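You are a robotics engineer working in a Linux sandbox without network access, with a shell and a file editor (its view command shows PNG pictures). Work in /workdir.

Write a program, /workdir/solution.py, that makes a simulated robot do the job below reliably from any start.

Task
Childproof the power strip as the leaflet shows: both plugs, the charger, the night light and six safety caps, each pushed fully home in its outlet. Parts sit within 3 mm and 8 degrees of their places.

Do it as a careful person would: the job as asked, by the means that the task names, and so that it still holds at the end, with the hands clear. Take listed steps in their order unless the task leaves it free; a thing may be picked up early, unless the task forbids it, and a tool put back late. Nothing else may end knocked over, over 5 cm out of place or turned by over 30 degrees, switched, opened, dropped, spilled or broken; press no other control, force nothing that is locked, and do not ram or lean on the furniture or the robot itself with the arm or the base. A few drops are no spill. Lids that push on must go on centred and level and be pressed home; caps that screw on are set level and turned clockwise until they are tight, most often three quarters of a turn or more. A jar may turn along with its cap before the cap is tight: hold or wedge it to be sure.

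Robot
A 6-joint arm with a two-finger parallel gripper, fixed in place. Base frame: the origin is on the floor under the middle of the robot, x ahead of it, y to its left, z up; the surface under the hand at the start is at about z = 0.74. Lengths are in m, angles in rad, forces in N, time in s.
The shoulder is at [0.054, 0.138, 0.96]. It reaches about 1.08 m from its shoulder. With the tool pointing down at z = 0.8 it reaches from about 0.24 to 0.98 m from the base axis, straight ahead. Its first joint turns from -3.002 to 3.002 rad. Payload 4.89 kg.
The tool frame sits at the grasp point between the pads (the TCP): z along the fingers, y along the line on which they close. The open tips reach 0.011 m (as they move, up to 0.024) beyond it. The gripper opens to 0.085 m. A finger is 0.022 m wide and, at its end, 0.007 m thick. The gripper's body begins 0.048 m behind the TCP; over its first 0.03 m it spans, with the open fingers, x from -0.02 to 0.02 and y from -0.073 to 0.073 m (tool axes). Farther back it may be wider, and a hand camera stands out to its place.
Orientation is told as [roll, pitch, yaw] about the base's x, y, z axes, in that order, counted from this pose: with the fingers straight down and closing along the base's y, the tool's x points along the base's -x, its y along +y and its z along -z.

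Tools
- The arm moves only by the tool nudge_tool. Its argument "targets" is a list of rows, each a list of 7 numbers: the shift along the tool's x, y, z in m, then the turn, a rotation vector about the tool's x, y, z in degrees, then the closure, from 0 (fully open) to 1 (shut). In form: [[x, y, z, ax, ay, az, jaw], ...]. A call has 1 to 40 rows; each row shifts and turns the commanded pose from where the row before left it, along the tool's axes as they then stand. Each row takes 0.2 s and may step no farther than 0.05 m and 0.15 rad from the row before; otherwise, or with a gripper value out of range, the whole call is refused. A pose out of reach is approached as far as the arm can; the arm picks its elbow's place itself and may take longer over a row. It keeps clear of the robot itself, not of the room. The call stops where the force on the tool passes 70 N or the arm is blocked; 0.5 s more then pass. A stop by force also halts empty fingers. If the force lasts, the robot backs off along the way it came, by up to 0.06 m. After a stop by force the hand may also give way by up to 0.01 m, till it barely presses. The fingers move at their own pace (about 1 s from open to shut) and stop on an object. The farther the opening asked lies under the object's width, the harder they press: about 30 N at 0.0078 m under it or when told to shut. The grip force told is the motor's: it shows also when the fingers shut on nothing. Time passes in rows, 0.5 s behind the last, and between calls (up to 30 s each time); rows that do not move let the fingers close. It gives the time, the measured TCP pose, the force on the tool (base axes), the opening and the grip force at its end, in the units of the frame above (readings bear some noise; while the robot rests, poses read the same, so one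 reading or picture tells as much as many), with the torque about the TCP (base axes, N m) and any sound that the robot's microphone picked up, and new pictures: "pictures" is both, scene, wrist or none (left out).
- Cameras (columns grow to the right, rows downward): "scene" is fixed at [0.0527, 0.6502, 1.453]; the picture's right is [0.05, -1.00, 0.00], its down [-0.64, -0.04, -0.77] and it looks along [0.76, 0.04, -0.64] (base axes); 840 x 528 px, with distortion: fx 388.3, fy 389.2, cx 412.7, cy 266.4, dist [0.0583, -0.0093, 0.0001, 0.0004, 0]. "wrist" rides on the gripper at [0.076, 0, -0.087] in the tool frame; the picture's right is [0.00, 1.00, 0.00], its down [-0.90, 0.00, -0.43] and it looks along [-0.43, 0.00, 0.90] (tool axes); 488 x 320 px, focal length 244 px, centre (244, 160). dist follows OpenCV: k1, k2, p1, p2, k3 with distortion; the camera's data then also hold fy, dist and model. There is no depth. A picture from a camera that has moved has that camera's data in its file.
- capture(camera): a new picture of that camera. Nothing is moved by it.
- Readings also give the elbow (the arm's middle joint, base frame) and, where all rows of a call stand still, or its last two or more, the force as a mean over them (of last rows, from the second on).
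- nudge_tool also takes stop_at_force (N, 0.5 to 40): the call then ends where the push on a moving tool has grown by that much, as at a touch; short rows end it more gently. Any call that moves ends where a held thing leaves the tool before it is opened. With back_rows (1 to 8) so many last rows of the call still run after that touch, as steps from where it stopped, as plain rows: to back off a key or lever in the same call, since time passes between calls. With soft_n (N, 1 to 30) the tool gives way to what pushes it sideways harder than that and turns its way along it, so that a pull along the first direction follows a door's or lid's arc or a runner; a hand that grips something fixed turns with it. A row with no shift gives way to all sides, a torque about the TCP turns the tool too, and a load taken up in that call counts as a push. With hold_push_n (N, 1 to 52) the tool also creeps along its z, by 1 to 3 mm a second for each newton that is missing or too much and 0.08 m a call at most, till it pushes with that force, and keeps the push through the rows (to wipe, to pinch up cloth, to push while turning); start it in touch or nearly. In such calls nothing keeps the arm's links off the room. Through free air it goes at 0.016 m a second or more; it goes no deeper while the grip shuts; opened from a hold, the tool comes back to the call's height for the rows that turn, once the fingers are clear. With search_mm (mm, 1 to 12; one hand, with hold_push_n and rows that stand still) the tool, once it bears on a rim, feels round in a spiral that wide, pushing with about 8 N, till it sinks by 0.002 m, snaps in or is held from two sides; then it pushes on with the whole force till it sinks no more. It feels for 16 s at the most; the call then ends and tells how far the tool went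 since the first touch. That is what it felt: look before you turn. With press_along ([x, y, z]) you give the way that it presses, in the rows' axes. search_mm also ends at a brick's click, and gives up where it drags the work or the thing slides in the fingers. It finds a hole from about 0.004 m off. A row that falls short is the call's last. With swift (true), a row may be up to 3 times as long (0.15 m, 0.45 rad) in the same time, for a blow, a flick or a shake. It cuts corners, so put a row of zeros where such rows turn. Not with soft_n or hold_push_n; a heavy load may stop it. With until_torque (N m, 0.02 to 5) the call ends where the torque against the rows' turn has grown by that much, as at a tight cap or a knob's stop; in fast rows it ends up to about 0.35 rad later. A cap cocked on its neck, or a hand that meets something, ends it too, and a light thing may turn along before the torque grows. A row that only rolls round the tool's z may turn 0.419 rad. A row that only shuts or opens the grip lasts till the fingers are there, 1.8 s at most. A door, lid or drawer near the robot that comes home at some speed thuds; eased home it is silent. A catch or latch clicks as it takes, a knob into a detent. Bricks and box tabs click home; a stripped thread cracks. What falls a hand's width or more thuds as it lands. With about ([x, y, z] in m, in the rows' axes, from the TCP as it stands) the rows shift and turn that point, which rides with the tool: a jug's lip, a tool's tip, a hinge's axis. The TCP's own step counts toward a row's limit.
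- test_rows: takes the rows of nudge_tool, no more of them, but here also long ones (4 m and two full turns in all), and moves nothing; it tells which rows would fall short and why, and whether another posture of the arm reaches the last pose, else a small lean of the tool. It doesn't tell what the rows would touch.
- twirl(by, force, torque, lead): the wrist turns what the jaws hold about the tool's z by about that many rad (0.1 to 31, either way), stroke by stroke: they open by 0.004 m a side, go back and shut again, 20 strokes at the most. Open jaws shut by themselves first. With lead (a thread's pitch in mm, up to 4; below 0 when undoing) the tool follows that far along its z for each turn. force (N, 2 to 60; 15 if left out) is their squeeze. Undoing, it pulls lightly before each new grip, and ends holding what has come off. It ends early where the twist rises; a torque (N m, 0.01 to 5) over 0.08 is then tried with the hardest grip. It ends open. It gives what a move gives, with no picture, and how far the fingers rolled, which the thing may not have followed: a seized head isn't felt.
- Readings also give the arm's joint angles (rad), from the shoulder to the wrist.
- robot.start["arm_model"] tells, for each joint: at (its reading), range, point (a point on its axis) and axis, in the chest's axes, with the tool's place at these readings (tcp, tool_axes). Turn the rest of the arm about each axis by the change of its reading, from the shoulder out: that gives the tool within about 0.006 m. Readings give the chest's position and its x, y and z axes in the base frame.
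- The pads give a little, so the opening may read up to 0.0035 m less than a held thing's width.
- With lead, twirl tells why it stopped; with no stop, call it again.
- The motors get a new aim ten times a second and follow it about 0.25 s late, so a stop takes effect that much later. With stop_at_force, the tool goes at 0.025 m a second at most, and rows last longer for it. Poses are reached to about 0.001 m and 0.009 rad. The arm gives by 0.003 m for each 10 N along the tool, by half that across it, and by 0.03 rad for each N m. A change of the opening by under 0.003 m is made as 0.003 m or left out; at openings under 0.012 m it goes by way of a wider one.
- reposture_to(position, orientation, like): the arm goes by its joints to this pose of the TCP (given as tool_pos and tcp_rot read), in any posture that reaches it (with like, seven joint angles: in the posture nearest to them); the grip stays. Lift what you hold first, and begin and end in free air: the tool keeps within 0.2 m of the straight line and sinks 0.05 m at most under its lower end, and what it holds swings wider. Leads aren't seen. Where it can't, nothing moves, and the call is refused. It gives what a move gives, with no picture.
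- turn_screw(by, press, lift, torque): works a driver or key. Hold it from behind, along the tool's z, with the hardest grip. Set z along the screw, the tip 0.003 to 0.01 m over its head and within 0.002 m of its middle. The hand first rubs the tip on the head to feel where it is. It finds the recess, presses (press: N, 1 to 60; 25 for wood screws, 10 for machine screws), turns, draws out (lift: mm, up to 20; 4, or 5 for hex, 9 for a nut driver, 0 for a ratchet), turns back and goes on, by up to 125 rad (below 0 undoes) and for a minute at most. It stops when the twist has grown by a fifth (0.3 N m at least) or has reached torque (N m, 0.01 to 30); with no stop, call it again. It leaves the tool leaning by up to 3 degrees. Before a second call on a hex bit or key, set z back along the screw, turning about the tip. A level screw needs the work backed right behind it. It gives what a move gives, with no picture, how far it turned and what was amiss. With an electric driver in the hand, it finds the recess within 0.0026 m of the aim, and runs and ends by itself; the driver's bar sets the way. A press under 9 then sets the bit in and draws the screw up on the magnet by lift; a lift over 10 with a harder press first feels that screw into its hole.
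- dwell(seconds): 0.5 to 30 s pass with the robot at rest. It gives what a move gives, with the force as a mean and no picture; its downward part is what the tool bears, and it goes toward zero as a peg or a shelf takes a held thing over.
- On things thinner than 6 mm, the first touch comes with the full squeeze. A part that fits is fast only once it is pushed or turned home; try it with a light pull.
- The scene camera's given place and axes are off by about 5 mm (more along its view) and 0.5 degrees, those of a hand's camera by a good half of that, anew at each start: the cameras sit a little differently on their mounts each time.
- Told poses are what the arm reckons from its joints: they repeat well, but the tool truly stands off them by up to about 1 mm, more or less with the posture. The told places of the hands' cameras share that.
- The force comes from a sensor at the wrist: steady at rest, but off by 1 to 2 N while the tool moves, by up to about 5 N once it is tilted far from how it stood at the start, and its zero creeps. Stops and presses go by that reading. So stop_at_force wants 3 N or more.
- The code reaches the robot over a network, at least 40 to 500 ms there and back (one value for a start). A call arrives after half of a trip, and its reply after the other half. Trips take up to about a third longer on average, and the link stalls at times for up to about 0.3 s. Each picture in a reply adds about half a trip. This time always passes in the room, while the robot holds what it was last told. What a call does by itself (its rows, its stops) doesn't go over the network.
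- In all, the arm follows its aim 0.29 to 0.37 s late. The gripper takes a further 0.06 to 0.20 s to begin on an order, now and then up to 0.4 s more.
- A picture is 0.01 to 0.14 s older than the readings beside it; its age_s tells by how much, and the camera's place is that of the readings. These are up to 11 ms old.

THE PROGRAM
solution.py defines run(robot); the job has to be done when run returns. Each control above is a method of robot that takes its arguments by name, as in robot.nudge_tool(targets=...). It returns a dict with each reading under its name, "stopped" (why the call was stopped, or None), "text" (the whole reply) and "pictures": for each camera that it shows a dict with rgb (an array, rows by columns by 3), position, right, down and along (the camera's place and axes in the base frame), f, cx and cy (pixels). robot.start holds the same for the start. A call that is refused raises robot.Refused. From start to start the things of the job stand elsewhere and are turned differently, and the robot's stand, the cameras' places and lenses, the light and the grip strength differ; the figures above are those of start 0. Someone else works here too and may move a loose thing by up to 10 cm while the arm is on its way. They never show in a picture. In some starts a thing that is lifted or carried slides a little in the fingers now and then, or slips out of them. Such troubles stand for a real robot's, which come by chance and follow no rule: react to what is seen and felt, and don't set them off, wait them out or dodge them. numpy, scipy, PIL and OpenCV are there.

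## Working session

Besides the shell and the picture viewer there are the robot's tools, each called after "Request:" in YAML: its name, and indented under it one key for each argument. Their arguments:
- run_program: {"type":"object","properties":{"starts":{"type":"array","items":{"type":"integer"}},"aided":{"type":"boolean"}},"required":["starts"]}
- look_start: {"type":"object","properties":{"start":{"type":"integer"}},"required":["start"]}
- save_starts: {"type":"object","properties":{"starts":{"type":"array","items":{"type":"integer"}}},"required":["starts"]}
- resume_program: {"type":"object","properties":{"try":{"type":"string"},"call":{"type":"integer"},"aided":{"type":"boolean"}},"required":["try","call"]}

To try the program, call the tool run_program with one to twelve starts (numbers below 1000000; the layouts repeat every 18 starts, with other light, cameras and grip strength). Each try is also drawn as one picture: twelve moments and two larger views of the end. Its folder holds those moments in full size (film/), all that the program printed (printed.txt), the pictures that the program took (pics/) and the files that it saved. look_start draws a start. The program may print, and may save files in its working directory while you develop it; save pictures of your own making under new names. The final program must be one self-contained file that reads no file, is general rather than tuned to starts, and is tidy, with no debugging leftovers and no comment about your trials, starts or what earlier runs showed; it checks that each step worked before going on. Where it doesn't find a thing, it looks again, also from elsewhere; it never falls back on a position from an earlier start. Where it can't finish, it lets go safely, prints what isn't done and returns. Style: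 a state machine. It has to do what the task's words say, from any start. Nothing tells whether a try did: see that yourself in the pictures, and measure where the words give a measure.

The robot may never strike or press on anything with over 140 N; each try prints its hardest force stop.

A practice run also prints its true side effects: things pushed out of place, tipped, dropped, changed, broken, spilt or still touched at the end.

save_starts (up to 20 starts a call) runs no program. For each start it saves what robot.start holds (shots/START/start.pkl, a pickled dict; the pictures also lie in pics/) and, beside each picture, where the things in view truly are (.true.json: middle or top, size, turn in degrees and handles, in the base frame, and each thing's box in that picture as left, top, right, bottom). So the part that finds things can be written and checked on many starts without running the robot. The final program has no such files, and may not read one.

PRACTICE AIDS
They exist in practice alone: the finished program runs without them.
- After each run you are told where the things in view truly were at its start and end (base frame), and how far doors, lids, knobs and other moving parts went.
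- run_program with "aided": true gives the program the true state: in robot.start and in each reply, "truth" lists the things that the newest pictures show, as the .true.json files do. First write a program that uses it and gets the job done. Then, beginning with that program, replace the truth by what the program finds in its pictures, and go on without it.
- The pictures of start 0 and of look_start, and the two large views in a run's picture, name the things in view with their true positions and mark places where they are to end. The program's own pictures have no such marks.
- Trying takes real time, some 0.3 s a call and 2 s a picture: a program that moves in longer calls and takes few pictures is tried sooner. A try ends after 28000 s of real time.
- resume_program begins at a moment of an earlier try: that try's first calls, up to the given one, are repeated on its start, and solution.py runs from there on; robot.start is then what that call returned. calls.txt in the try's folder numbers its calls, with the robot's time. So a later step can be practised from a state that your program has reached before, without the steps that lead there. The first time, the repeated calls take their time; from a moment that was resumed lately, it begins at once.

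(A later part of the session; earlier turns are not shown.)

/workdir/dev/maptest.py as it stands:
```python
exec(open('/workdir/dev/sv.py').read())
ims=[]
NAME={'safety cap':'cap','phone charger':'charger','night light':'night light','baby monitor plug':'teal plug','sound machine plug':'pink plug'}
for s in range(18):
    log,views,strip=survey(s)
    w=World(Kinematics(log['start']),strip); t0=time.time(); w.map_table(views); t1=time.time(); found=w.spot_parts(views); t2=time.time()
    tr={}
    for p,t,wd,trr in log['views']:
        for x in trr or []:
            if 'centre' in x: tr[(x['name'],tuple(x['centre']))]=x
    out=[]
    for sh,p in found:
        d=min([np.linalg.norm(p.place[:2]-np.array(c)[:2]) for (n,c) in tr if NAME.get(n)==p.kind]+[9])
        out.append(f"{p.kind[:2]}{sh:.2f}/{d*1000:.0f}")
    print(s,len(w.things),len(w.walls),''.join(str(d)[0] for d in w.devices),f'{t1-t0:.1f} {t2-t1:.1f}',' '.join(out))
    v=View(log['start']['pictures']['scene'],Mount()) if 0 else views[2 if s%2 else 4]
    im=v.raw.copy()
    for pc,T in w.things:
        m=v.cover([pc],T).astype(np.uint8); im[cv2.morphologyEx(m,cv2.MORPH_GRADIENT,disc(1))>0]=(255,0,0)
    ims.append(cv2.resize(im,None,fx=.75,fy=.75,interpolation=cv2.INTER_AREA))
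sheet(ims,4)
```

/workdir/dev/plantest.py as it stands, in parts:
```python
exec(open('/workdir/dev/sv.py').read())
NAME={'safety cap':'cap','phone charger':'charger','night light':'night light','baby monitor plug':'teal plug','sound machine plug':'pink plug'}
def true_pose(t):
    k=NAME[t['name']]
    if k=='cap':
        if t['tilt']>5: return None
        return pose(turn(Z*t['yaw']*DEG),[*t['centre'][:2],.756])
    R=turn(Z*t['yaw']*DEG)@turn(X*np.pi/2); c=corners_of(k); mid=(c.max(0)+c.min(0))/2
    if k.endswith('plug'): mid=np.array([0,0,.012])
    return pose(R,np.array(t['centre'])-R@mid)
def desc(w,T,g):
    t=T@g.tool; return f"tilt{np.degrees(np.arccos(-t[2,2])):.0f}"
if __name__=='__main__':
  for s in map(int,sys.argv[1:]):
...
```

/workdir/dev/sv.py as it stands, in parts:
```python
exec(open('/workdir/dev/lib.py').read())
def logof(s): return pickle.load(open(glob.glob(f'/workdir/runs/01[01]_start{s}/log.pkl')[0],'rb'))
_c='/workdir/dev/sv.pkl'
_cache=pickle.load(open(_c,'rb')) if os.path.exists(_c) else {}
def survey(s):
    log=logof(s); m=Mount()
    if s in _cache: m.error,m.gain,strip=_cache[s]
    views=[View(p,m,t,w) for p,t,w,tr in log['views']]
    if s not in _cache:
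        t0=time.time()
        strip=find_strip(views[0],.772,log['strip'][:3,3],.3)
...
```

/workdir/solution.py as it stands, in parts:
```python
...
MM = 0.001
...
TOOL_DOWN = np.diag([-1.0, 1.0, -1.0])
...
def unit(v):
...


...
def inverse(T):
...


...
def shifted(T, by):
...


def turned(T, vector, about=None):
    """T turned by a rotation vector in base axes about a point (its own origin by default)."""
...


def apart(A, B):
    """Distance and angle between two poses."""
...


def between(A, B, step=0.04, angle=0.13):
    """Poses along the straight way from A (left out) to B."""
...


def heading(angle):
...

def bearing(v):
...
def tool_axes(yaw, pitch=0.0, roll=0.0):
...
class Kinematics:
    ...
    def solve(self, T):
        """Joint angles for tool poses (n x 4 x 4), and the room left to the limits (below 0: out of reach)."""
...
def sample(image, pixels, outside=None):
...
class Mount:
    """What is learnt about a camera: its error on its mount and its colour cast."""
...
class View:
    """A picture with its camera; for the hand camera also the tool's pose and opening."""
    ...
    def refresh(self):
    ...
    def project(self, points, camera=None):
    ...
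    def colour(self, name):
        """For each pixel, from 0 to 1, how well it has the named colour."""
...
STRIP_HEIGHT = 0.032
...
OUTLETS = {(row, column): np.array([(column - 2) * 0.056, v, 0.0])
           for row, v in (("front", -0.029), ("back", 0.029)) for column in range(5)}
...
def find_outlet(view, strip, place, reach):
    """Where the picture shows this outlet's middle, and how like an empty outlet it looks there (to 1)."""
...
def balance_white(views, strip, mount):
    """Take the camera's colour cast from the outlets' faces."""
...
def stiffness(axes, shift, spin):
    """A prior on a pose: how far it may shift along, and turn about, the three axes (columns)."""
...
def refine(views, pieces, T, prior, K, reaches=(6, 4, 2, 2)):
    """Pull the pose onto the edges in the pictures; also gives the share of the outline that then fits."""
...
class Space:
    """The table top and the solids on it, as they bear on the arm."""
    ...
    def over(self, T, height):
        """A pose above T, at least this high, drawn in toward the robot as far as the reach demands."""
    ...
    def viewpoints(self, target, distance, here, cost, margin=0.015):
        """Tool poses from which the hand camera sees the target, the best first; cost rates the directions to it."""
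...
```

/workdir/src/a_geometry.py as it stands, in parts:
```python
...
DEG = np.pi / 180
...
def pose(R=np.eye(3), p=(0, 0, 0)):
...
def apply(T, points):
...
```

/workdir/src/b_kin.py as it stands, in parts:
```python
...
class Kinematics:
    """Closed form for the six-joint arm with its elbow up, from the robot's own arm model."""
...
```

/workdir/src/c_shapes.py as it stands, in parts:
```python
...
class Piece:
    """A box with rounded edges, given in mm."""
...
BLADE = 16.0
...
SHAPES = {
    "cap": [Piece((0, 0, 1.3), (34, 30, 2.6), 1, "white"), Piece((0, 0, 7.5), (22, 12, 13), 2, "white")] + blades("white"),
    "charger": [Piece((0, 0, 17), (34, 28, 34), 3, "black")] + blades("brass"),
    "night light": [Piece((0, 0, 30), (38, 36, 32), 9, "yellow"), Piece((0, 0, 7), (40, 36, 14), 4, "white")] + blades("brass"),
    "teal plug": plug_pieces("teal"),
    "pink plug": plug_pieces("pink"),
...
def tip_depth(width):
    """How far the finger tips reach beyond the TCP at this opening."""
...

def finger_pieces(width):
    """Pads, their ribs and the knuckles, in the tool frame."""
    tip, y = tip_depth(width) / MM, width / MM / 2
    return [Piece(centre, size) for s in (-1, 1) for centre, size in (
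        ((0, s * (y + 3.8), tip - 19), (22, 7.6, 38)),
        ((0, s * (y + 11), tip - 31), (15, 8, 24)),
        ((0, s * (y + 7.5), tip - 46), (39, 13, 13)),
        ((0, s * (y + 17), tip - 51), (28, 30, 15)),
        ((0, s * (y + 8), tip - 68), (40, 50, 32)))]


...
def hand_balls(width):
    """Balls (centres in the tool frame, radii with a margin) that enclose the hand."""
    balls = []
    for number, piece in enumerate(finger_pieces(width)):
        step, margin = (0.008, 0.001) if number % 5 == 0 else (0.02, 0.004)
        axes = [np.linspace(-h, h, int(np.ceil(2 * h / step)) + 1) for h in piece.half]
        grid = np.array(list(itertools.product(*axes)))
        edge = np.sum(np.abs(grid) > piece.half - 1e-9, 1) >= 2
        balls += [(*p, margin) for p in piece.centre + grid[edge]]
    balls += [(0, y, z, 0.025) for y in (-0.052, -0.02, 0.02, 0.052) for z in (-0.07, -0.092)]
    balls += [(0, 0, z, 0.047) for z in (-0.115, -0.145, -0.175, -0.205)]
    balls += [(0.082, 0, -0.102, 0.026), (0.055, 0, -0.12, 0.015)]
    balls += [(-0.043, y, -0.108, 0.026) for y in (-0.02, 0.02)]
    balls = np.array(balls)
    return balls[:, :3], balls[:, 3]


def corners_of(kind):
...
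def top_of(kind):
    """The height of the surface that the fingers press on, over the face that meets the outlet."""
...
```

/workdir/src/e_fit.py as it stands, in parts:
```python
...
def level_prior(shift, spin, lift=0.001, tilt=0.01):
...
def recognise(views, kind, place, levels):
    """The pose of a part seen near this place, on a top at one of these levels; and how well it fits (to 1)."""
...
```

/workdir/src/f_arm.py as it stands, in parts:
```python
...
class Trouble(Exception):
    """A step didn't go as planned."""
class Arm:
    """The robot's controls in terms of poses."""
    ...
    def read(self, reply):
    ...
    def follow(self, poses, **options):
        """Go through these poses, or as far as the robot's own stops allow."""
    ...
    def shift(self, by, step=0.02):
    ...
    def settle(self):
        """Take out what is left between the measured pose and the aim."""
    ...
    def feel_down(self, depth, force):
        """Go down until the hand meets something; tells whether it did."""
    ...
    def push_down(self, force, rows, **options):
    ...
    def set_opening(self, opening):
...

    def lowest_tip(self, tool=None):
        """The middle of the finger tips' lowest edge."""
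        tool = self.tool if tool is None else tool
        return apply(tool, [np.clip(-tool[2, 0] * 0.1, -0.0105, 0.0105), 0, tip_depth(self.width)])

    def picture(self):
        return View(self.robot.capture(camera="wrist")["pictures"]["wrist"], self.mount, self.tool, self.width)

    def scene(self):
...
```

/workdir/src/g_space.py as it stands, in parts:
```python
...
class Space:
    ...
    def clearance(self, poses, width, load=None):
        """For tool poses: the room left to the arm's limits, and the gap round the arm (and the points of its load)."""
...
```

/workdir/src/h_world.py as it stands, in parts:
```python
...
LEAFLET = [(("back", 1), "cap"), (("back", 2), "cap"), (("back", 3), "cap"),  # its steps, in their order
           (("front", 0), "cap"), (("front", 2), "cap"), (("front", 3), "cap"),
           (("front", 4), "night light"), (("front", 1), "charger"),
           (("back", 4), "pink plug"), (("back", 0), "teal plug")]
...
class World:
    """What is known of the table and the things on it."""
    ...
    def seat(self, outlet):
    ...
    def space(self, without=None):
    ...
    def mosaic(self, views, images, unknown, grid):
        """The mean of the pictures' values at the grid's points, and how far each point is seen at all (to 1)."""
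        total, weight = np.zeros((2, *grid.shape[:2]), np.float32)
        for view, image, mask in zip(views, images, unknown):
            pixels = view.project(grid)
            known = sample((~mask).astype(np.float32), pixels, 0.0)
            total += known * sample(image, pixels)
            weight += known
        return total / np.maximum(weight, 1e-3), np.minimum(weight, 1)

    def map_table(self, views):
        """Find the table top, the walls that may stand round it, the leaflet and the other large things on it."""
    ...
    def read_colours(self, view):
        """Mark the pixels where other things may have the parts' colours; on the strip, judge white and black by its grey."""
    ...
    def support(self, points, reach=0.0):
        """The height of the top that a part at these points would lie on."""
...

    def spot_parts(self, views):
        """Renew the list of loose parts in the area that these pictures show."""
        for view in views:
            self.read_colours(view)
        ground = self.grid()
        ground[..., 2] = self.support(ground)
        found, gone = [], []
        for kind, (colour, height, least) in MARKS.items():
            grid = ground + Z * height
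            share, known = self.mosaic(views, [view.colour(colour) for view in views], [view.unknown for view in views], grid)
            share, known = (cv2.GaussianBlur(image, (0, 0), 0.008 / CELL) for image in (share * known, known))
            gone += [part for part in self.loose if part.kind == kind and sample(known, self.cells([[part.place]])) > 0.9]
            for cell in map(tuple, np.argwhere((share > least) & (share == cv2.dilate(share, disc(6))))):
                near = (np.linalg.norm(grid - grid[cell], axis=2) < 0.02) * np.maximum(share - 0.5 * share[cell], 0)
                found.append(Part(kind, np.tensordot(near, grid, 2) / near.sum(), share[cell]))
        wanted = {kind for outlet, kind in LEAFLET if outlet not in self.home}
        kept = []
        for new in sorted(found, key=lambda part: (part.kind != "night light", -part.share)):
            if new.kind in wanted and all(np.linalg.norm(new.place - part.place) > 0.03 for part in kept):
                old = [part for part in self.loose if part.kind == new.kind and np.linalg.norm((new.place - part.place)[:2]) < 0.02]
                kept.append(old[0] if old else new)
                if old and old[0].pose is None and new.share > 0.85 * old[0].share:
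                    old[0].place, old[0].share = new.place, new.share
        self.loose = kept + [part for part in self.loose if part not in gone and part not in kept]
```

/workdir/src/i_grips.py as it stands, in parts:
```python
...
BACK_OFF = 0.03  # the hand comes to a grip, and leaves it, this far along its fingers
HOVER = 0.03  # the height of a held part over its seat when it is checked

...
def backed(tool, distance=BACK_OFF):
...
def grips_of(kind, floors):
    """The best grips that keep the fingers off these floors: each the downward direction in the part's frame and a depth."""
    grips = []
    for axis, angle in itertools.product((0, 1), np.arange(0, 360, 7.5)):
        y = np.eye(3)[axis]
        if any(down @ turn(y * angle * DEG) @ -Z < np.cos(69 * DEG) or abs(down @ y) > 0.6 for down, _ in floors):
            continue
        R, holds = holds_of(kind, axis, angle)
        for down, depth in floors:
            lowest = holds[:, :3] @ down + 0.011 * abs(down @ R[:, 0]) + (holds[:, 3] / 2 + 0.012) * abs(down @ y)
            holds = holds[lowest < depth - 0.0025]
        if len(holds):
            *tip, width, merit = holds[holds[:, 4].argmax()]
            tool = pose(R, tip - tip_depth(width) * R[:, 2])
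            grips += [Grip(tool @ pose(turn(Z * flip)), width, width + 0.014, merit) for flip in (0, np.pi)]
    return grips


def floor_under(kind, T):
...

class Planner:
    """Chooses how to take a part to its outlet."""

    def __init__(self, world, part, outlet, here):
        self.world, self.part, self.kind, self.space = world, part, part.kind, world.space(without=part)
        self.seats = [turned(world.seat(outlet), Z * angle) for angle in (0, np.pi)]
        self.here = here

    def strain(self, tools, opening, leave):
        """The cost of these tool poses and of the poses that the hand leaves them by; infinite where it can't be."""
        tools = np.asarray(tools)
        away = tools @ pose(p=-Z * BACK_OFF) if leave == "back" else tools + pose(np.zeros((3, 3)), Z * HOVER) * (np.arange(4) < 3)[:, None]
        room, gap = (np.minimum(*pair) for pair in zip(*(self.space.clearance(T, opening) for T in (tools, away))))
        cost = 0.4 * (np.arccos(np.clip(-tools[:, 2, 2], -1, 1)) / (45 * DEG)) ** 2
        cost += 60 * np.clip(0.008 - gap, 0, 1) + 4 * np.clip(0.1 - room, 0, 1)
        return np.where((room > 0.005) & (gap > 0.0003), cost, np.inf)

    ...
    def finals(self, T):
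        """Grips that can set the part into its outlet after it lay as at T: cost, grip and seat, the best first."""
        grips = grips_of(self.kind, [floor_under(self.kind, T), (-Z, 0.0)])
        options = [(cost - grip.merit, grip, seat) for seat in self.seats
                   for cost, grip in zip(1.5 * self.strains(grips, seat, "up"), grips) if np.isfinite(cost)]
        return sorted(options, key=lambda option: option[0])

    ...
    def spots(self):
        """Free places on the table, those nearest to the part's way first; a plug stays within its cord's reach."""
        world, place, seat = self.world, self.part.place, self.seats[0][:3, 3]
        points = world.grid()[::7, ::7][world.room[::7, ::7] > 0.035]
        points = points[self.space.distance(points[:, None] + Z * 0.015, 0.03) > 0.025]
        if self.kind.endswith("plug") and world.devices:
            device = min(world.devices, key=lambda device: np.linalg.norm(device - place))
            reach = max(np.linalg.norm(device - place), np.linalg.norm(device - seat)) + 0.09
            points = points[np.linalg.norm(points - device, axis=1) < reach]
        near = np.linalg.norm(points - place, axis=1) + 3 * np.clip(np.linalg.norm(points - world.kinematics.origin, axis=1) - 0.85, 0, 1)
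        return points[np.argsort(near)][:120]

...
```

```bash
cd /workdir; cat > /tmp/x.py <<'E'
exec(open('/workdir/dev/plantest.py').read().replace("__name__=='__main__'","0"))
for s in (5,3):
    log,views,strip=survey(s); strip=strip.copy(); strip[2,3]=.772
    w=World(Kinematics(log['start']),strip); w.map_table(views); w.spot_parts(views)
    w.home=dict(LEAFLET[:8]); w.loose=[p for p in w.loose if 'plug' in p.kind]
    part=[p for p in w.loose if p.kind=='pink plug'][0]
    part.pose=true_pose([x for x in log['start']['truth'] if x['name']=='sound machine plug'][0])
    P=Planner(w,part,('back',4),views[0].tool)
    for g in grips_of('pink plug',[floor_under('pink plug',part.pose),(-Z,0)]):
        r=[P.space.clearance(seat@g.tool,g.opening) for seat in P.seats+[part.pose]]
        print(desc(w,P.seats[0],g),g.tool[:3,0].round(1),round(g.merit,2),(apply(g.tool,[0,0,tip_depth(.026)])*1000).round(0),[(round(a[0],2),round(b[0]*1000,1)) for a,b in r])
E
python3 /tmp/x.py | sed 's/np.float64//g'
```

```text
tilt67 [ 0.   0.4 -0.9] 0.82 [ 0. -2. 14.] [((-0.75), (-1000.0)), ((0.64), (-23.8)), ((0.03), (30.0))]
tilt67 [ 0.  -0.4  0.9] 0.82 [ 0. -2. 14.] [((-0.75), (-1000.0)), ((0.16), (-23.8)), ((0.03), (30.0))]
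tilt60 [ 0.   0.5 -0.9] 0.73 [ 0. -1. 13.] [((-0.63), (-1000.0)), ((0.7), (-12.9)), ((-0.08), (-1000.0))]
tilt60 [ 0.  -0.5  0.9] 0.73 [ 0. -1. 13.] [((-0.63), (-1000.0)), ((0.22), (-12.9)), ((-0.08), (-1000.0))]
tilt53 [ 0.   0.6 -0.8] 0.68 [ 0.  0. 12.] [((-0.49), (-1000.0)), ((0.76), (-18.4)), ((-0.19), (-1000.0))]
tilt53 [ 0.  -0.6  0.8] 0.68 [ 0.  0. 12.] [((-0.49), (-1000.0)), ((0.28), (-18.4)), ((-0.19), (-1000.0))]
tilt45 [ 0.   0.7 -0.7] 0.63 [ 0.  1. 11.] [((-0.34), (-1000.0)), ((0.83), (-15.2)), ((-0.3), (-1000.0))]
tilt45 [ 0.  -0.7  0.7] 0.63 [ 0.  1. 11.] [((-0.34), (-1000.0)), ((0.31), (-15.2)), ((-0.3), (-1000.0))]
tilt38 [ 0.   0.8 -0.6] 0.61 [0. 3. 9.] [((-0.18), (-1000.0)), ((0.9), (-10.5)), ((-0.41), (-1000.0))]
tilt38 [ 0.  -0.8  0.6] 0.61 [0. 3. 9.] [((-0.18), (-1000.0)), ((0.34), (-10.5)), ((-0.41), (-1000.0))]
tilt30 [ 0.   0.9 -0.5] 0.63 [ 0.  3. 10.] [((-0.01), (-1000.0)), ((0.97), (-3.9)), ((-0.53), (-1000.0))]
tilt30 [ 0.  -0.9  0.5] 0.63 [ 0.  3. 10.] [((-0.01), (-1000.0)), ((0.35), (-3.9)), ((-0.53), (-1000.0))]
tilt22 [ 0.   0.9 -0.4] 0.71 [0. 4. 8.] [((0.16), (4.1)), ((1.03), (1.0)), ((-0.64), (-1000.0))]
tilt22 [ 0.  -0.9  0.4] 0.71 [0. 4. 8.] [((0.16), (4.1)), ((0.36), (1.0)), ((-0.64), (-1000.0))]
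tilt67 [ 0.   0.4 -0.9] 0.82 [ 0. -2. 14.] [((-1.43), (-1000.0)), ((0.57), (-22.2)), ((-0.87), (-1000.0))]
tilt67 [ 0.  -0.4  0.9] 0.82 [ 0. -2. 14.] [((-1.43), (-1000.0)), ((0.21), (-22.2)), ((-0.87), (-1000.0))]
tilt60 [ 0.   0.5 -0.9] 0.73 [ 0. -1. 13.] [((-1.3), (-1000.0)), ((0.62), (-12.9)), ((-0.96), (-1000.0))]
tilt60 [ 0.  -0.5  0.9] 0.73 [ 0. -1. 13.] [((-1.3), (-1000.0)), ((0.29), (-12.9)), ((-0.96), (-1000.0))]
tilt53 [ 0.   0.6 -0.8] 0.68 [ 0.  0. 12.] [((-1.17), (-1000.0)), ((0.69), (-18.4)), ((-1.04), (-1000.0))]
tilt53 [ 0.  -0.6  0.8] 0.68 [ 0.  0. 12.] [((-1.17), (-1000.0)), ((0.35), (-18.4)), ((-1.04), (-1000.0))]
tilt45 [ 0.   0.7 -0.7] 0.63 [ 0.  1. 11.] [((-1.02), (-1000.0)), ((0.77), (-15.2)), ((-1.13), (-1000.0))]
tilt45 [ 0.  -0.7  0.7] 0.63 [ 0.  1. 11.] [((-1.02), (-1000.0)), ((0.4), (-15.2)), ((-1.13), (-1000.0))]
tilt38 [ 0.   0.8 -0.6] 0.61 [0. 3. 9.] [((-0.87), (-1000.0)), ((0.7), (-10.5)), ((-1.22), (-1000.0))]
tilt38 [ 0.  -0.8  0.6] 0.61 [0. 3. 9.] [((-0.87), (-1000.0)), ((0.43), (-10.5)), ((-1.22), (-1000.0))]
tilt30 [ 0.   0.9 -0.5] 0.63 [ 0.  3. 10.] [((-0.7), (-1000.0)), ((0.6), (-3.9)), ((-1.32), (-1000.0))]
tilt30 [ 0.  -0.9  0.5] 0.63 [ 0.  3. 10.] [((-0.7), (-1000.0)), ((0.45), (-3.9)), ((-1.32), (-1000.0))]
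tilt22 [ 0.   0.9 -0.4] 0.71 [0. 4. 8.] [((-0.54), (-1000.0)), ((0.48), (1.0)), ((-1.42), (-1000.0))]
tilt22 [ 0.  -0.9  0.4] 0.71 [0. 4. 8.] [((-0.54), (-1000.0)), ((0.45), (1.0)), ((-1.42), (-1000.0))]
```

```bash
cd /workdir; python3 - <<'E'
s=open('src/c_shapes.py').read()
s=s.replace("step, margin = (0.008, 0.001) if number % 5 == 0 else (0.02, 0.004)","step, margin = (0.008, 0.001) if number % 5 in (0, 2) else (0.017, 0.002)")
open('src/c_shapes.py','w').write(s)
s=open('src/i_grips.py').read()
s=s.replace("np.arange(0, 360, 7.5)","range(0, 360, 5)").replace("np.cos(69 * DEG)","np.cos(71 * DEG)")
s=s.replace('''        grips = grips_of(self.kind, [floor_under(self.kind, T), (-Z, 0.0)])
''','''        grips = [grip for rise in (0.0, 0.011) for grip in grips_of(self.kind, [floor_under(self.kind, T), (-Z, -rise)])]
''')
s=s.replace('''        room, gap = (np.minimum(*pair) for pair in zip(*(self.space.clearance(T, opening) for T in (tools, away))))
''','''        checks = [(tools, opening), (away, opening)] + [(tools, opening - SPARE)] * (leave == "up")
        room, gap = np.min([self.space.clearance(*check) for check in checks], 0)
''').replace("width + 0.014","width + SPARE").replace('''HOVER = 0.03 ''','''SPARE = 0.014  # the jaws come this much wider than the part
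CORD = 0.46  # a plug goes this far from its device without pulling at it
HOVER = 0.03 ''')
s=s.replace('''            reach = max(np.linalg.norm(device - place), np.linalg.norm(device - seat)) + 0.09
            points = points[np.linalg.norm(points - device, axis=1) < reach]
''','''            points = points[np.linalg.norm(points - device, axis=1) < CORD]
''').replace("world, place, seat = self.world, self.part.place, self.seats[0][:3, 3]","world, place = self.world, self.part.place")
s=s.replace('''tools + pose(np.zeros((3, 3)), Z * HOVER) * (np.arange(4) < 3)[:, None]''','''pose(p=Z * HOVER) @ tools''')
open('src/i_grips.py','w').write(s)
E
sed -i 's/for g in grips_of(.*/for g in [g for r in (0,.011) for g in grips_of("pink plug",[floor_under("pink plug",part.pose),(-Z,-r)]) if g.tool[2,2]<-.8][::2]:/; s/for s in (5,3)/for s in (5,)/; s/P.space.clearance(seat@g.tool,g.opening)/P.space.clearance(seat@g.tool,g.width)/' /tmp/x.py; python3 /tmp/x.py | sed 's/np.float64//g'; python3 dev/plantest.py 0 3 5
```

```text
tilt35 [ 0.   0.8 -0.6] 0.62 [0. 3. 9.] [((-0.12), (-1000.0)), ((0.92), (-7.4)), ((-0.45), (-1000.0))]
tilt30 [ 0.   0.9 -0.5] 0.63 [ 0.  3. 10.] [((-0.01), (-1000.0)), ((0.97), (-2.9)), ((-0.53), (-1000.0))]
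tilt25 [ 0.   0.9 -0.4] 0.7 [0. 4. 8.] [((0.1), (2.2)), ((1.01), (-0.2)), ((-0.6), (-1000.0))]
tilt20 [ 0.   0.9 -0.3] 0.77 [0. 4. 7.] [((0.22), (2.5)), ((1.06), (2.5)), ((-0.67), (-1000.0))]
tilt35 [ 0.   0.8 -0.6] 0.17 [ 0.  3. 20.] [((-0.13), (-1000.0)), ((0.92), (-0.6)), ((-0.48), (-1000.0))]
tilt30 [ 0.   0.9 -0.5] 0.2 [ 0.  4. 20.] [((-0.02), (-1000.0)), ((0.97), (2.3)), ((-0.56), (-1000.0))]
tilt25 [ 0.   0.9 -0.4] 0.27 [ 0.  4. 19.] [((0.09), (12.9)), ((1.01), (4.3)), ((-0.64), (-1000.0))]
tilt20 [ 0.   0.9 -0.3] 0.34 [ 0.  5. 18.] [((0.21), (12.9)), ((1.06), (7.3)), ((-0.71), (-1000.0))]
0 ca [w12 m0.4 15>15] ca [w12 m0.7 0>0] ca [w12 m0.7 0>0] ca [w12 m0.7 0>0] ca [w12 m0.7 0>0] ca [w12 m0.7 0>0] ni [w38 m1.1 55>35] ch [w34 m1.0 55>35] pi [w26 m0.7 40>40 mv0.21] [w26 m0.2 60>30] te NONE
3 ca [w22 m0.3 15>15] ca [w22 m0.3 20>20] ca [w12 m0.6 5>5] ca [w12 m0.7 0>0] ca [w12 m0.7 0>0] ca [w12 m0.7 0>0] ni [w38 m1.0 45>45] ch [w34 m1.0 55>35] pi [SKEW w26 m-1.1 45>45 mv0.19] [w26 m0.2 60>30] te [w26 m0.1 45>45]
5 ca [w12 m0.7 0>0] ca [w12 m0.7 0>0] ca [w12 m0.7 0>0] ca [w12 m0.7 0>0] ca [w12 m0.5 10>10] ca odd ni [w38 m1.1 55>35] ch [w34 m1.0 55>35] pi [w26 m1.0 0>0 mv0.04] [w26 m0.3 65>25] te [w26 m1.0 0>0 mv0.11] [w26 m0.6 60>30]
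```

```bash
cd /workdir; cat > src/k_job.py <<'E'


# ----------------------------------------------------------------------------------------------- the job

TABLE_HEIGHT = 0.74
OVERVIEW = [(0, -0.04), (-0.3, -0.17), (-0.33, 0.12), (0, 0.1), (0.33, 0.1), (0.3, -0.17), (0, -0.2)]
OUTSKIRTS = [(-0.5, -0.3), (-0.5, 0.15), (-0.15, 0.15), (0.15, 0.15), (0.5, 0.1), (0.5, -0.3), (0, -0.35)]
MOST_SETBACKS = 10
State = enum.Enum("State", "FIND_STRIP SURVEY CALIBRATE CHOOSE SEARCH LOCATE PLAN PICK PUT_DOWN CARRY INSERT PRESS "
                           "RECOVER INSPECT PARK DONE")


class Job:
    """Each state is a method of the same name, which gives the next state or raises Trouble."""

    def __init__(self, robot):
        self.arm, self.kinematics = Arm(robot), Kinematics(robot.start)
        self.first_scene = View(robot.start["pictures"]["scene"], Mount())
        self.world = self.outlet = self.part = self.plan_in_hand = self.hold = self.picked_at = None
        self.setbacks = {outlet: 0 for outlet in [None, *OUTLETS]}
        self.views, self.calibrated = [], False
        self.searches = self.stagings = self.misses = self.inspections = 0

    def run(self):
        state = State.FIND_STRIP
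        for _ in range(1500):
            try:
                state = getattr(self, state.name.lower())()
            except Trouble as trouble:
                print(f"{state.name.lower()}: {trouble}")
                self.setbacks[self.outlet] += 1
                state = State.DONE if state is State.PARK else State.PARK if self.setbacks[None] > MOST_SETBACKS else State.RECOVER
            if state is State.DONE:
                break
        missing = [f"{kind} in the {row} row, outlet {column + 1}" for (row, column), kind in LEAFLET
                   if self.world is None or (row, column) not in self.world.home]
        print("Not done: " + "; ".join(missing) if missing else "All ten outlets are filled as the leaflet shows.")

    # ------------------------------------------------------------------------------- moving and looking

    @property
    def kind(self):
        return dict(LEAFLET)[self.outlet]

    def go(self, goals):
        """Go to the first of these tool poses to which there is a way."""
        arm, held = self.arm, self.hold is not None
        space = self.world.space(without=self.part if held else None)
        load = apply(self.hold, corners_of(self.kind)) if held else None
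        for goal in goals[:12]:
            way = space.way(arm.aim, goal, arm.width if held else arm.opening, load)
            if way:
                return arm.travel(way)
        raise Trouble("there is no clear way")

    def set_fingers(self, opening):
        """Set the empty fingers to this opening, where they have the room for it."""
        arm, space = self.arm, self.world.space()
        if abs(opening - arm.opening) < 0.001:
            return
        if min(space.clearance(arm.aim, width)[1][0] for width in (opening, arm.opening)) < 0.012 or arm.aim[2, 3] < self.world.floor + 0.05:
            self.go([space.over(arm.aim, self.world.floor + height) for height in (0.125, 0.16, 0.1, 0.2)])
        arm.set_opening(opening)

    def look(self, target, distance, cost):
        self.set_fingers(Arm.OPEN)
        self.go(self.world.space().viewpoints(target, distance, self.arm.aim, cost))
        return self.arm.picture()

    def look_down(self, spots):
        """Pictures from high over these spots, given along and across the strip; those out of reach are left out."""
        strip, views = self.world.strip, []

        def cost(sight, axes):
            return 5 * (1 + sight[:, 2]) + 0.8 * np.linalg.norm(unit(axes[:, :, 1] * [1, 1, 0]) + strip[:3, 0], axis=1)

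        for u, v in spots:
            try:
                views.append(self.look(apply(strip, [u, v, -STRIP_HEIGHT]), 0.42, cost))
            except Trouble:
                if self.arm.stopped:
                    raise
        return views

    def look_closely(self, target, earlier=()):
        """A picture from near by, from a side that the earlier ones weren't taken from."""
        def cost(sight, axes):
            alike = [np.clip(55 * DEG - np.arccos(np.clip(sight @ unit(target - view.eye), -1, 1)), 0, 2) for view in earlier]
            return 3 * np.abs(sight[:, 2] + 0.85) + 2.5 * np.sum(alike, 0)

        view = self.look(target, 0.185, cost)
        self.world.read_colours(view)
        return view

    def fingertip_poses(self, point, opening, yaws):
        """Tool poses that bring the finger tips to this point from above, the best first."""
        space, poses = self.world.space(), []
        for yaw, pitch in itertools.product(yaws, range(-40, 41, 5)):
            T = pose(tool_axes(yaw, pitch * DEG))
            poses.append(shifted(T, point - lowest_tip(T, opening)))
        poses = np.array(poses)
        room, gap = np.min([space.clearance(pose(p=Z * rise) @ poses, opening) for rise in (0.003, 0.02)], 0)
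        travel = np.abs(self.kinematics.solve(poses)[0] - self.kinematics.solve(self.arm.aim)[0]).max(1)
        cost = 3 * np.arccos(np.clip(-poses[:, 2, 2], -1, 1)) + 0.1 * travel + 4 * np.clip(0.1 - room, 0, 1)
        return [poses[i] for i in np.argsort(cost) if room[i] > 0.01 and gap[i] > 0.0005]

    def touch(self, point, opening, yaws=np.arange(24) * 15 * DEG):
        """Set the finger tips down on what should lie at this point; gives how much higher it lies."""
        self.set_fingers(opening)
        self.go([shifted(T, Z * 0.012) for T in self.fingertip_poses(point, opening, yaws)])
        self.arm.settle()
        if not self.arm.feel_down(0.018, 4):
            raise Trouble("the finger tips met nothing")
        return self.height_under_tips() - point[2]

    def height_under_tips(self):
        self.arm.push_down(5, 5)
        return lowest_tip(self.arm.tool, self.arm.width)[2]

    def let_go(self):
        """Open a little and draw the fingers back."""
        arm = self.arm
        arm.set_opening(min(max(arm.width + SPARE, self.plan_in_hand.grip.opening), Arm.OPEN))
        self.hold = None
        arm.travel(between(arm.aim, backed(arm.aim), 0.01))

    def seated(self, outlet, kind, view):
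        """Whether the picture shows this kind of part upright in the outlet."""
        seat = self.world.seat(outlet)
        if find_outlet(view, self.world.strip, OUTLETS[outlet], 0.003)[1] > 0.75:
            return False
        tops = apply(seat, [[x, y, top_of(kind) - 0.002] for x in (-0.008, 0.008) for y in (-0.003, 0.003)])
        return sample(view.colour(SHAPES[kind][0].colour), view.project(tops)[None], 0.0).mean() > 0.4

    # ------------------------------------------------------------------------------------ getting ready

    def find_strip(self):
        top = TABLE_HEIGHT + STRIP_HEIGHT
        strip = find_strip(self.first_scene if self.setbacks[None] == 0 else self.arm.scene(), top)
        high = Space(self.kinematics, TABLE_HEIGHT, [(Piece((0, 0, 0), (4000, 4000, 600)), pose(p=Z * TABLE_HEIGHT))])
        for angle in np.array([0, 35, 70, -35, -70]) * DEG:
            if strip is None:
                way = high.way(self.arm.aim, pose(tool_axes(angle + np.pi, 0), 0.62 * heading(angle) + Z * (top + 0.36)), Arm.OPEN)
                if way:
                    self.arm.travel(way)
                    strip = find_strip(self.arm.picture(), top)
        if strip is None:
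            raise Trouble("the power strip isn't to be seen")
        self.world = World(self.kinematics, strip)
        return State.SURVEY

    def survey(self):
        world, mount = self.world, self.arm.mount
        self.views = self.look_down(OVERVIEW)
        found = (find_strip(view, world.strip[2, 3], world.strip[:3, 3], 0.3) for view in self.views)
        strip, misfit = next((strip for strip in found if strip is not None), None), np.inf
        if strip is not None:
            strip, misfit = calibrate(self.views, strip, mount, world.strip[2, 3], 0.01)
        if misfit > 1.5:
            self.world = None
            raise Trouble("the hand camera doesn't show the outlets where they should be")
        world.strip = strip
        balance_white(self.views, strip, mount)
        for view in self.views:
            view.refresh()
        world.map_table(self.views)
        world.spot_parts(self.views)
        return State.CALIBRATE

    def calibrate(self):
        """Feel how high the strip's top lies, and fit the camera's mount to near pictures from all round."""
        world, views = self.world, list(self.views)
        for angle in np.arange(4) * np.pi / 2 + bearing(world.strip[:3, 0]):
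            def cost(sight, axes, angle=angle):
                return np.linalg.norm(axes[:, :, 1] - heading(angle), axis=1) + 3 * np.abs(sight[:, 2] + 0.9)

            views.append(self.look(world.strip[:3, 3], 0.2, cost))
        point = apply(world.strip, [-0.028, 0, 0])
        top = point[2] + self.touch(point, 0.0)
        self.arm.shift(Z * 0.02)
        world.strip, misfit = calibrate(views, world.strip, self.arm.mount, top, 0.0001)
        if misfit > 1.5 or abs(top - point[2]) > 0.006:
            raise Trouble("touch and pictures don't agree on the strip")
        self.calibrated = True
        return State.CHOOSE

    # ------------------------------------------------------------------------------- one part after another

    def choose(self):
        world = self.world
        outlet = next((o for o, _ in LEAFLET if o not in world.home and self.setbacks[o] <= MOST_SETBACKS), None)
        if outlet != self.outlet:
            self.outlet, self.searches, self.stagings = outlet, 0, 0
        if outlet is None:
            return State.INSPECT
        parts = [part for part in world.loose if part.kind == self.kind]
        if not parts or min(part.setbacks for part in parts) > 2 + self.searches:
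            return State.SEARCH
        seat = world.seat(outlet)[:3, 3]
        self.part = min(parts, key=lambda p: 0.3 * p.setbacks + 2 * max(0.8 - p.share, 0) + np.linalg.norm(p.place - seat))
        return State.LOCATE

    def search(self):
        self.searches += 1
        self.world.spot_parts(self.look_down(OVERVIEW if self.searches % 2 else OUTSKIRTS))
        if self.searches > 2 and not any(part.kind == self.kind for part in self.world.loose):
            self.setbacks[self.outlet] += 2
            raise Trouble(f"no {self.kind} is to be seen")
        return State.CHOOSE

    def locate(self):
        world, part, views = self.world, self.part, []
        part.pose = None
        while len(views) < 4:
            views.append(self.look_closely(part.place, views))
            world.spot_parts(views, part.place)
            if part not in world.loose:
                return State.CHOOSE
            if len(views) > 1:
                levels = {float(world.support(part.place, reach)) for reach in (-0.015, 0.015)}
                T, share = recognise(views, part.kind, part.place, levels)
                if share > (0.55, 0.45, 0.35)[len(views) - 2]:
                    part.pose, part.place = T, apply(T, SHAPES[part.kind][0].centre)
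                    return State.PLAN
        raise Trouble(f"can't make out how the {part.kind} lies")

    def plan(self):
        planner = Planner(self.world, self.part, self.outlet, self.arm.aim)
        self.plan_in_hand = planner.choose(self.part.setbacks // 2)
        if self.plan_in_hand is None or self.stagings > 8:
            raise Trouble(f"no grip is found on the {self.kind}")
        return State.PICK

    def pick(self):
        arm, part, grip = self.arm, self.part, self.plan_in_hand.grip
        self.set_fingers(grip.opening)
        self.go([backed(part.pose @ grip.tool)])
        view = arm.picture()
        self.world.read_colours(view)
        T, share = refine([view], SHAPES[part.kind], part.pose, part.pose, level_prior(0.004, 0.1))
        distance, angle = apart(T, part.pose)
        if share < 0.3 or distance > 0.003 or angle > 7 * DEG:
            raise Trouble(f"the {part.kind} isn't where it was")
        arm.follow(between(arm.aim, part.pose @ grip.tool, 0.005), stop_at_force=8)
        if arm.stopped:
            raise Trouble(f"the fingers met something on the way to the {part.kind}")
        arm.settle()
        arm.set_opening(max(grip.width - 0.011, 0.0))
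        if not grip.width - 0.0045 < arm.width < (grip.width + 0.003 if grip.square else grip.opening - 0.003):
            raise Trouble(f"the fingers shut to {arm.width / MM:.0f} mm, which isn't the {part.kind}'s width")
        self.picked_at, self.misses = arm.aim, 0
        self.hold = squared(inverse(arm.tool) @ part.pose, grip, part.kind) if grip.square else inverse(grip.tool)
        return State.CARRY if self.plan_in_hand.final else State.PUT_DOWN

    def set_down(self, tool):
        arm = self.arm
        self.go([shifted(tool, Z * 0.012)])
        if arm.feel_down(0.0135, 4):
            arm.push_down(1.5, 3)
        self.part.pose, self.part.place = None, apply(arm.tool @ self.hold, SHAPES[self.kind][0].centre)
        self.let_go()

    def put_down(self):
        self.stagings += 1
        self.set_down(self.plan_in_hand.goal @ inverse(self.hold))
        return State.LOCATE

    def carry(self):
        """Bring the part over its outlet and see that it still sits in the fingers as it did."""
        arm, seat = self.arm, self.plan_in_hand.goal
        for _ in range(3):
            self.go([shifted(seat, Z * HOVER) @ inverse(self.hold)])
            if arm.width < self.plan_in_hand.grip.width - 0.006:
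                raise Trouble(f"the {self.kind} has left the fingers")
            view = arm.picture()
            self.world.read_colours(view)
            hold = refit_hold(view, self.kind, self.hold)
            if hold is self.hold:
                return State.INSERT
            self.hold = hold
        return State.INSERT

    def insert(self):
        arm, seat = self.arm, self.plan_in_hand.goal
        arm.travel(between(arm.aim, shifted(seat, Z * (BLADE + 2.5) * MM) @ inverse(self.hold), 0.006))
        arm.settle()
        arm.heard = ""
        arm.push_down(9, 3, search_mm=4)
        if (arm.tool @ self.hold)[2, 3] - seat[2, 3] > 0.008:
            self.misses += 1
            if self.misses > 2:
                raise Trouble(f"the {self.kind}'s blades don't find the slots")
            arm.shift(Z * 0.012)
            return State.CARRY
        arm.push_down(22, 6)
        arm.push_down(2, 5)
        self.part.pose, self.part.place = seat, apply(seat, SHAPES[self.kind][0].centre)
        self.let_go()
        return State.PRESS

    def press(self):
        """Press the part home with the finger tips; on a plug they stand either side of the cord."""
        arm, world, seat = self.arm, self.world, self.world.seat(self.outlet)
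        point = apply(seat, Z * top_of(self.kind))
        if self.kind.endswith("plug"):
            proud = self.touch(point, 0.013, bearing(seat[:3, 1]) + np.array([0, np.pi]))
        else:
            proud = self.touch(point, 0.0)
        for force in (38, 50):
            if proud < 0.009:
                arm.push_down(force, 6)
                proud = self.height_under_tips() - point[2]
            if proud < 0.0012 or "snap" in arm.heard:
                break
        arm.shift(Z * 0.02)
        if not (abs(proud) < 0.0012 or "snap" in arm.heard and abs(proud) < 0.005):
            raise Trouble(f"the {self.kind} stands {proud / MM:.1f} mm proud")
        world.loose = [part for part in world.loose if part is not self.part]
        world.home[self.outlet], self.part = self.kind, None
        return State.CHOOSE

    def recover(self):
        """Put back what the hand still holds, get clear and go on with a fresh look."""
        arm = self.arm
        if self.world is None:
            return State.FIND_STRIP
        if self.part is not None:
            self.part.setbacks += 1
        if self.hold is not None and arm.width > self.plan_in_hand.grip.width - 0.006:
            tool, self.picked_at = self.picked_at, None
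            if tool is not None:
                self.set_down(tool)
            else:
                arm.feel_down(0.15, 4)
                self.let_go()
        self.hold = None
        if not self.calibrated:
            return State.SURVEY
        return State.CHOOSE

    def inspect(self):
        """Look at every outlet; what isn't in its place is done again."""
        world = self.world
        self.inspections += 1
        for outlet, kind in list(world.home.items()):
            pass
        return State.PARK

    def park(self):
        arm = self.arm
        if self.world is not None:
            self.set_fingers(Arm.OPEN)
            front = apply(self.world.strip, [0, -0.25, 0.22])
            self.go([pose(tool_axes(yaw), front) for yaw in bearing(-arm.aim[:3, 0]) + np.arange(8) * np.pi / 4])
        return State.DONE


def run(robot):
    Job(robot).run()
E
python3 - <<'E'
s=open('/workdir/src/f_arm.py').read()
a=s.index("    def lowest_tip"); b=s.index("    def picture")
s=s[:a]+s[b:]
open('/workdir/src/f_arm.py','w').write(s)
s=open('/workdir/src/c_shapes.py').read()
s=s.replace('''def finger_pieces(width):''','''def lowest_tip(tool, width):
    """The middle of the finger tips' lowest edge."""
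    return apply(tool, [np.clip(-tool[2, 0] * 0.15, -0.0105, 0.0105), 0, tip_depth(width)])


def finger_pieces(width):''')
open('/workdir/src/c_shapes.py','w').write(s)
s=open('/workdir/src/i_grips.py').read()
s=s.replace('''class Planner:''','''def squared(hold, grip, kind):
    """The part's pose in the tool frame once the pads have squared and centred it."""
    middle = apply(hold, SHAPES[kind][0].centre)
    hold = turned(hold, np.cross(hold[:3, :3] @ grip.tool[:3, 1], Y), middle)
    return shifted(hold, -Y * middle[1])


def refit_hold(view, kind, hold):
    """The part's pose in the tool frame as the picture shows it; the given one itself if the part hasn't slid."""
    pieces, held = SHAPES[kind], view.tool @ hold
    K = stiffness(view.tool[:3, :3], [0.008, 0.0003, 0.008], [0.005, 0.3, 0.005])
    _, as_it_was = refine([view], pieces, held, held, 100 * K, (2,))
    T, share = refine([view], pieces, held, held, K, (8, 6, 4, 2, 2))
    tips = -Z * BLADE * MM
    if np.linalg.norm(apply(T, tips) - apply(held, tips)) > 0.002 and share > max(as_it_was + 0.15, 0.4):
        return inverse(view.tool) @ T
    return hold


class Planner:''')
open('/workdir/src/i_grips.py','w').write(s)
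s=open('/workdir/src/h_world.py').read()
s=s.replace('''    def spot_parts(self, views):
        """Renew the list of loose parts in the area that these pictures show."""
''','''    def spot_parts(self, views, around=None):
        """Renew the list of loose parts in the area that these pictures show, or in the part of it round a point."""
''')
s=s.replace('''        found, gone = [], []
''','''        area = np.linalg.norm(ground - around, axis=2) < 0.15 if around is not None else self.table
        found, gone = [], []
''').replace("for image in (share * known, known))","for image in (share * known, known * area))").replace("np.argwhere((share > least) &","np.argwhere(area & (share > least) &")
open('/workdir/src/h_world.py','w').write(s)
E
cat > dev/dbg.py <<'E'


# ---- dev only
import pickle as _pk, time as _t
_NAME={'safety cap':'cap','phone charger':'charger','night light':'night light','baby monitor plug':'teal plug','sound machine plug':'pink plug'}
class _Spy:
    def __init__(s,r): s.r=r; s.start=r.start; s.Refused=r.Refused; s.last=r.start; s.truth=None; s.n=0
    def nudge_tool(s,**k):
        s.last=s.r.nudge_tool(**k); s.n+=1
        if 'hold_push_n' in k or s.last.get('stopped') or s.last.get('heard'):
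            j=s.job; x=s.last; T=pose(Rotation.from_euler("xyz", x["tcp_rot"]).as_matrix() @ TOOL_DOWN, x["tool_pos"]); e=''
            if j.outlet and j.world:
                O=inverse(j.world.seat(j.outlet))
                e=('tips '+str((apply(O@T@j.hold,[0,0,-.016])*1000).round(1))) if j.hold is not None else 'fing '+str(((apply(O,lowest_tip(T,x['grip_width']))-Z*top_of(j.kind))*1000).round(1))
            print(f"     #{s.n} F{k.get('hold_push_n')} {e} f{x['contact_force']} w{x['grip_width']*1000:.1f} {x.get('heard') or ''} {(x.get('stopped') or '')[:90]}")
        return s.last
    def capture(s,**k):
        c=s.r.capture(**k); s.n+=1; s.truth=c.get('truth')
        if k['camera']=='wrist': s.pics.append((s.n,s.state,c['pictures']['wrist'],s.job.arm.tool,s.job.arm.width,s.job.hold))
        return c
def _mid(kind,T):
    c=corners_of(kind)
    if kind.endswith('plug'): return apply(T,[0,0,.012])
    return apply(T,(c.max(0)+c.min(0))/2)
def run(robot):
    np.set_printoptions(suppress=True,linewidth=200)
    spy=_Spy(robot); spy.pics=[]; job=Job(spy); spy.job=job
    G=globals()
    def wrapf(name,show):
        f=G[name]
        def g(*a,**k):
            r=f(*a,**k); show(a,r); return r
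        G[name]=g
    def s_rec(a,r):
        e=''
        ts=[t for t in spy.truth or [] if _NAME.get(t['name'])==a[1]]
        if ts:
            m=_mid(a[1],r[0]); t=min(ts,key=lambda t:np.linalg.norm(m-t['centre']))
            e=f"err {((m-t['centre'])*1000).round(1)} yaw {(np.degrees(bearing(r[0][:3,0]))-t['yaw']+90)%180-90:.1f} truetilt {t['tilt']}"
        print(f"   #{spy.n} recognise {a[1]} n{len(a[0])} share {r[1]:.2f} at {r[0][:3,3].round(3)} tilt {np.degrees(np.arccos(min(r[0][2,2],1))):.1f} {e}")
    wrapf('recognise',s_rec)
    f0=G['refine']
    def ref(v,p,T,*a,**k):
        r=f0(v,p,T,*a,**k)
        if spy.state in('pick','carry'): print(f"     #{spy.n} refine {spy.state} share {r[1]:.2f} tips moved {np.linalg.norm(apply(r[0],[0,0,-.016])-apply(T,[0,0,-.016]))*1000:.1f} turn {np.degrees(apart(r[0],T)[1]):.1f}")
        return r
    G['refine']=ref
    wrapf('calibrate',lambda a,r: print('   calib',r[0][:3,3].round(4),round(np.degrees(bearing(r[0][:3,0])),2),round(r[1],2),(a[2].error[:3,3]*1000).round(1),round(a[3],4)))
    for st in State:
        n=st.name.lower()
        if hasattr(job,n):
            def mk(n,f):
                def g():
                    spy.state=n; t0=_t.process_time(); n0=spy.n
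                    try: return f()
                    finally:
                        x=''
                        if n=='plan' and job.plan_in_hand:
                            p=job.plan_in_hand; tl=lambda T:np.degrees(np.arccos(np.clip(-(T@p.grip.tool)[2,2],-1,1)))
                            x=f"final {p.final} sq {p.grip.square} w{p.grip.width*1000:.0f} m{p.grip.merit:.2f} tilt {tl(job.part.pose):.0f}>{tl(p.goal):.0f} to {p.goal[:3,3].round(3)}"
                        if n=='pick': x=f"w{job.arm.width*1000:.1f} F{job.arm.squeeze}"
                        if n=='choose': x=f"{job.outlet} {job.part and (job.part.kind,job.part.place.round(3),round(float(job.part.share),2))} loose {len(job.world.loose)}"
                        print(f"[{spy.last['time_s']:.0f}s #{n0}-{spy.n} cpu{_t.process_time()-t0:.1f}] {n} {x}")
                return g
            setattr(job,n,mk(n,getattr(job,n)))
    if 'HOOK' in G: HOOK(job,spy)
    try: job.run()
    finally:
        w=job.world
        _pk.dump(dict(start=robot.start,pics=spy.pics,error=job.arm.mount.error,gain=job.arm.mount.gain,strip=w and w.strip),open('log.pkl','wb'))
        print('SETBACKS',sum(job.setbacks.values()))
E
cat > mk.sh <<'E'
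#!/bin/bash
cd /workdir; cat src/[a-y]_*.py "$@" > solution.py; python3 -m py_compile solution.py && wc -l solution.py
E
chmod +x mk.sh; ./mk.sh dev/dbg.py
```

```text
1681 solution.py
```

Request:
run_program:
  starts: [1]
  aided: true

```text
start 1: the program ran to its end; ended at 2435 s after 1244 calls; force stops 0; side effects: none; picture: runs/012_start1/film.png
truly, at the start (base frame, m): safety cap middle [0.47, 0.684, 0.755], turned -107.0 degrees; safety cap middle [0.248, 0.495, 0.755], turned -134.0 degrees; safety cap middle [0.551, 0.364, 0.755], turned 124.0 degrees; safety cap middle [0.485, 0.774, 0.755], turned 47.0 degrees; safety cap middle [0.443, 0.325, 0.755], turned 27.0 degrees; safety cap middle [0.722, 0.548, 0.755], turned 49.0 degrees; phone charger middle [0.822, 0.202, 0.754], turned -14.0 degrees; night light middle [0.859, 0.296, 0.758], turned -52.0 degrees; baby monitor plug middle [0.519, 0.644, 0.749], turned -129.0 degrees; sound machine plug middle [0.947, 0.236, 0.749], turned 63.0 degrees
truly, at the end (base frame, m): safety cap middle [0.47, 0.684, 0.755], turned -107.0 degrees; safety cap middle [0.248, 0.495, 0.755], turned -134.0 degrees; safety cap middle [0.651, 0.464, 0.773], turned 135.0 degrees; safety cap middle [0.531, 0.503, 0.771], turned 135.0 degrees; safety cap middle [0.691, 0.425, 0.771], turned -45.0 degrees; safety cap middle [0.722, 0.548, 0.755], turned 49.0 degrees; phone charger middle [0.571, 0.463, 0.781], turned 135.0 degrees; night light middle [0.689, 0.344, 0.787], turned 135.0 degrees; baby monitor plug middle [0.519, 0.644, 0.749], turned -129.0 degrees; sound machine plug middle [0.947, 0.236, 0.749], turned 63.0 degrees; cap holder middle [0.414, 0.626, 0.75], turned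 -45.0 degrees

[2306s #1167-1171 cpu1.1] locate 
[2306s #1171-1171 cpu0.8] plan 
plan: no grip is found on the teal plug
[2306s #1171-1171 cpu0.0] recover 
[2306s #1171-1171 cpu0.0] choose ('back', 0) ('teal plug', array([0.517, 0.646, 0.75 ]), 0.89) loose 14
[2329s #1171-1185 cpu1.1] search 
[2329s #1185-1185 cpu0.0] choose ('back', 0) ('teal plug', array([0.517, 0.646, 0.75 ]), 0.89) loose 14
   #1189 recognise teal plug n2 share 0.83 at [0.528 0.636 0.75 ] tilt 90.0 err [-0.6 -0.1  0.7] yaw -1.0 truetilt 90
[2337s #1185-1189 cpu1.1] locate 
[2337s #1189-1189 cpu0.8] plan 
plan: no grip is found on the teal plug
[2337s #1189-1189 cpu0.0] recover 
[2337s #1189-1189 cpu0.0] choose ('back', 0) ('teal plug', array([0.517, 0.645, 0.75 ]), 0.89) loose 15
[2359s #1189-1203 cpu1.1] search 
[2359s #1203-1203 cpu0.0] choose ('back', 0) ('teal plug', array([0.517, 0.645, 0.75 ]), 0.89) loose 15
   #1207 recognise teal plug n2 share 0.81 at [0.528 0.636 0.749] tilt 90.0 err [-0.7  0.1  0.5] yaw -0.5 truetilt 90
[2368s #1203-1207 cpu1.2] locate 
[2368s #1207-1207 cpu0.9] plan 
plan: no grip is found on the teal plug
[2368s #1207-1207 cpu0.0] recover 
[2368s #1207-1207 cpu0.0] choose ('back', 0) ('teal plug', array([0.517, 0.645, 0.749]), 0.89) loose 15
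[2391s #1207-1221 cpu1.2] search 
[2391s #1221-1221 cpu0.0] choose ('back', 0) ('teal plug', array([0.517, 0.645, 0.749]), 0.89) loose 15
   #1225 recognise teal plug n2 share 0.84 at [0.528 0.637 0.749] tilt 90.0 err [-0.6  0.2  0.3] yaw -0.7 truetilt 90
[2398s #1221-1225 cpu1.2] locate 
[2398s #1225-1225 cpu0.9] plan 
plan: no grip is found on the teal plug
[2398s #1225-1225 cpu0.0] recover 
[2398s #1225-1225 cpu0.0] choose ('back', 0) ('teal plug', array([0.517, 0.646, 0.749]), 0.89) loose 15
[2421s #1225-1239 cpu1.1] search 
[2421s #1239-1239 cpu0.0] choose ('back', 0) ('teal plug', array([0.517, 0.646, 0.749]), 0.89) loose 15
   #1243 recognise teal plug n2 share 0.84 at [0.528 0.636 0.749] tilt 90.0 err [-0.4  0.1  0.5] yaw -0.9 truetilt 90
[2429s #1239-1243 cpu1.1] locate 
[2429s #1243-1243 cpu0.8] plan 
plan: no grip is found on the teal plug
[2429s #1243-1243 cpu0.0] recover 
[2429s #1243-1243 cpu0.0] choose None ('teal plug', array([0.517, 0.645, 0.749]), 0.89) loose 15
[2429s #1243-1243 cpu0.0] inspect 
[2435s #1243-1244 cpu0.0] park 
Not done: cap in the back row, outlet 2; cap in the front row, outlet 3; cap in the front row, outlet 4; pink plug in the back row, outlet 5; teal plug in the back row, outlet 1
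SETBACKS 59
```

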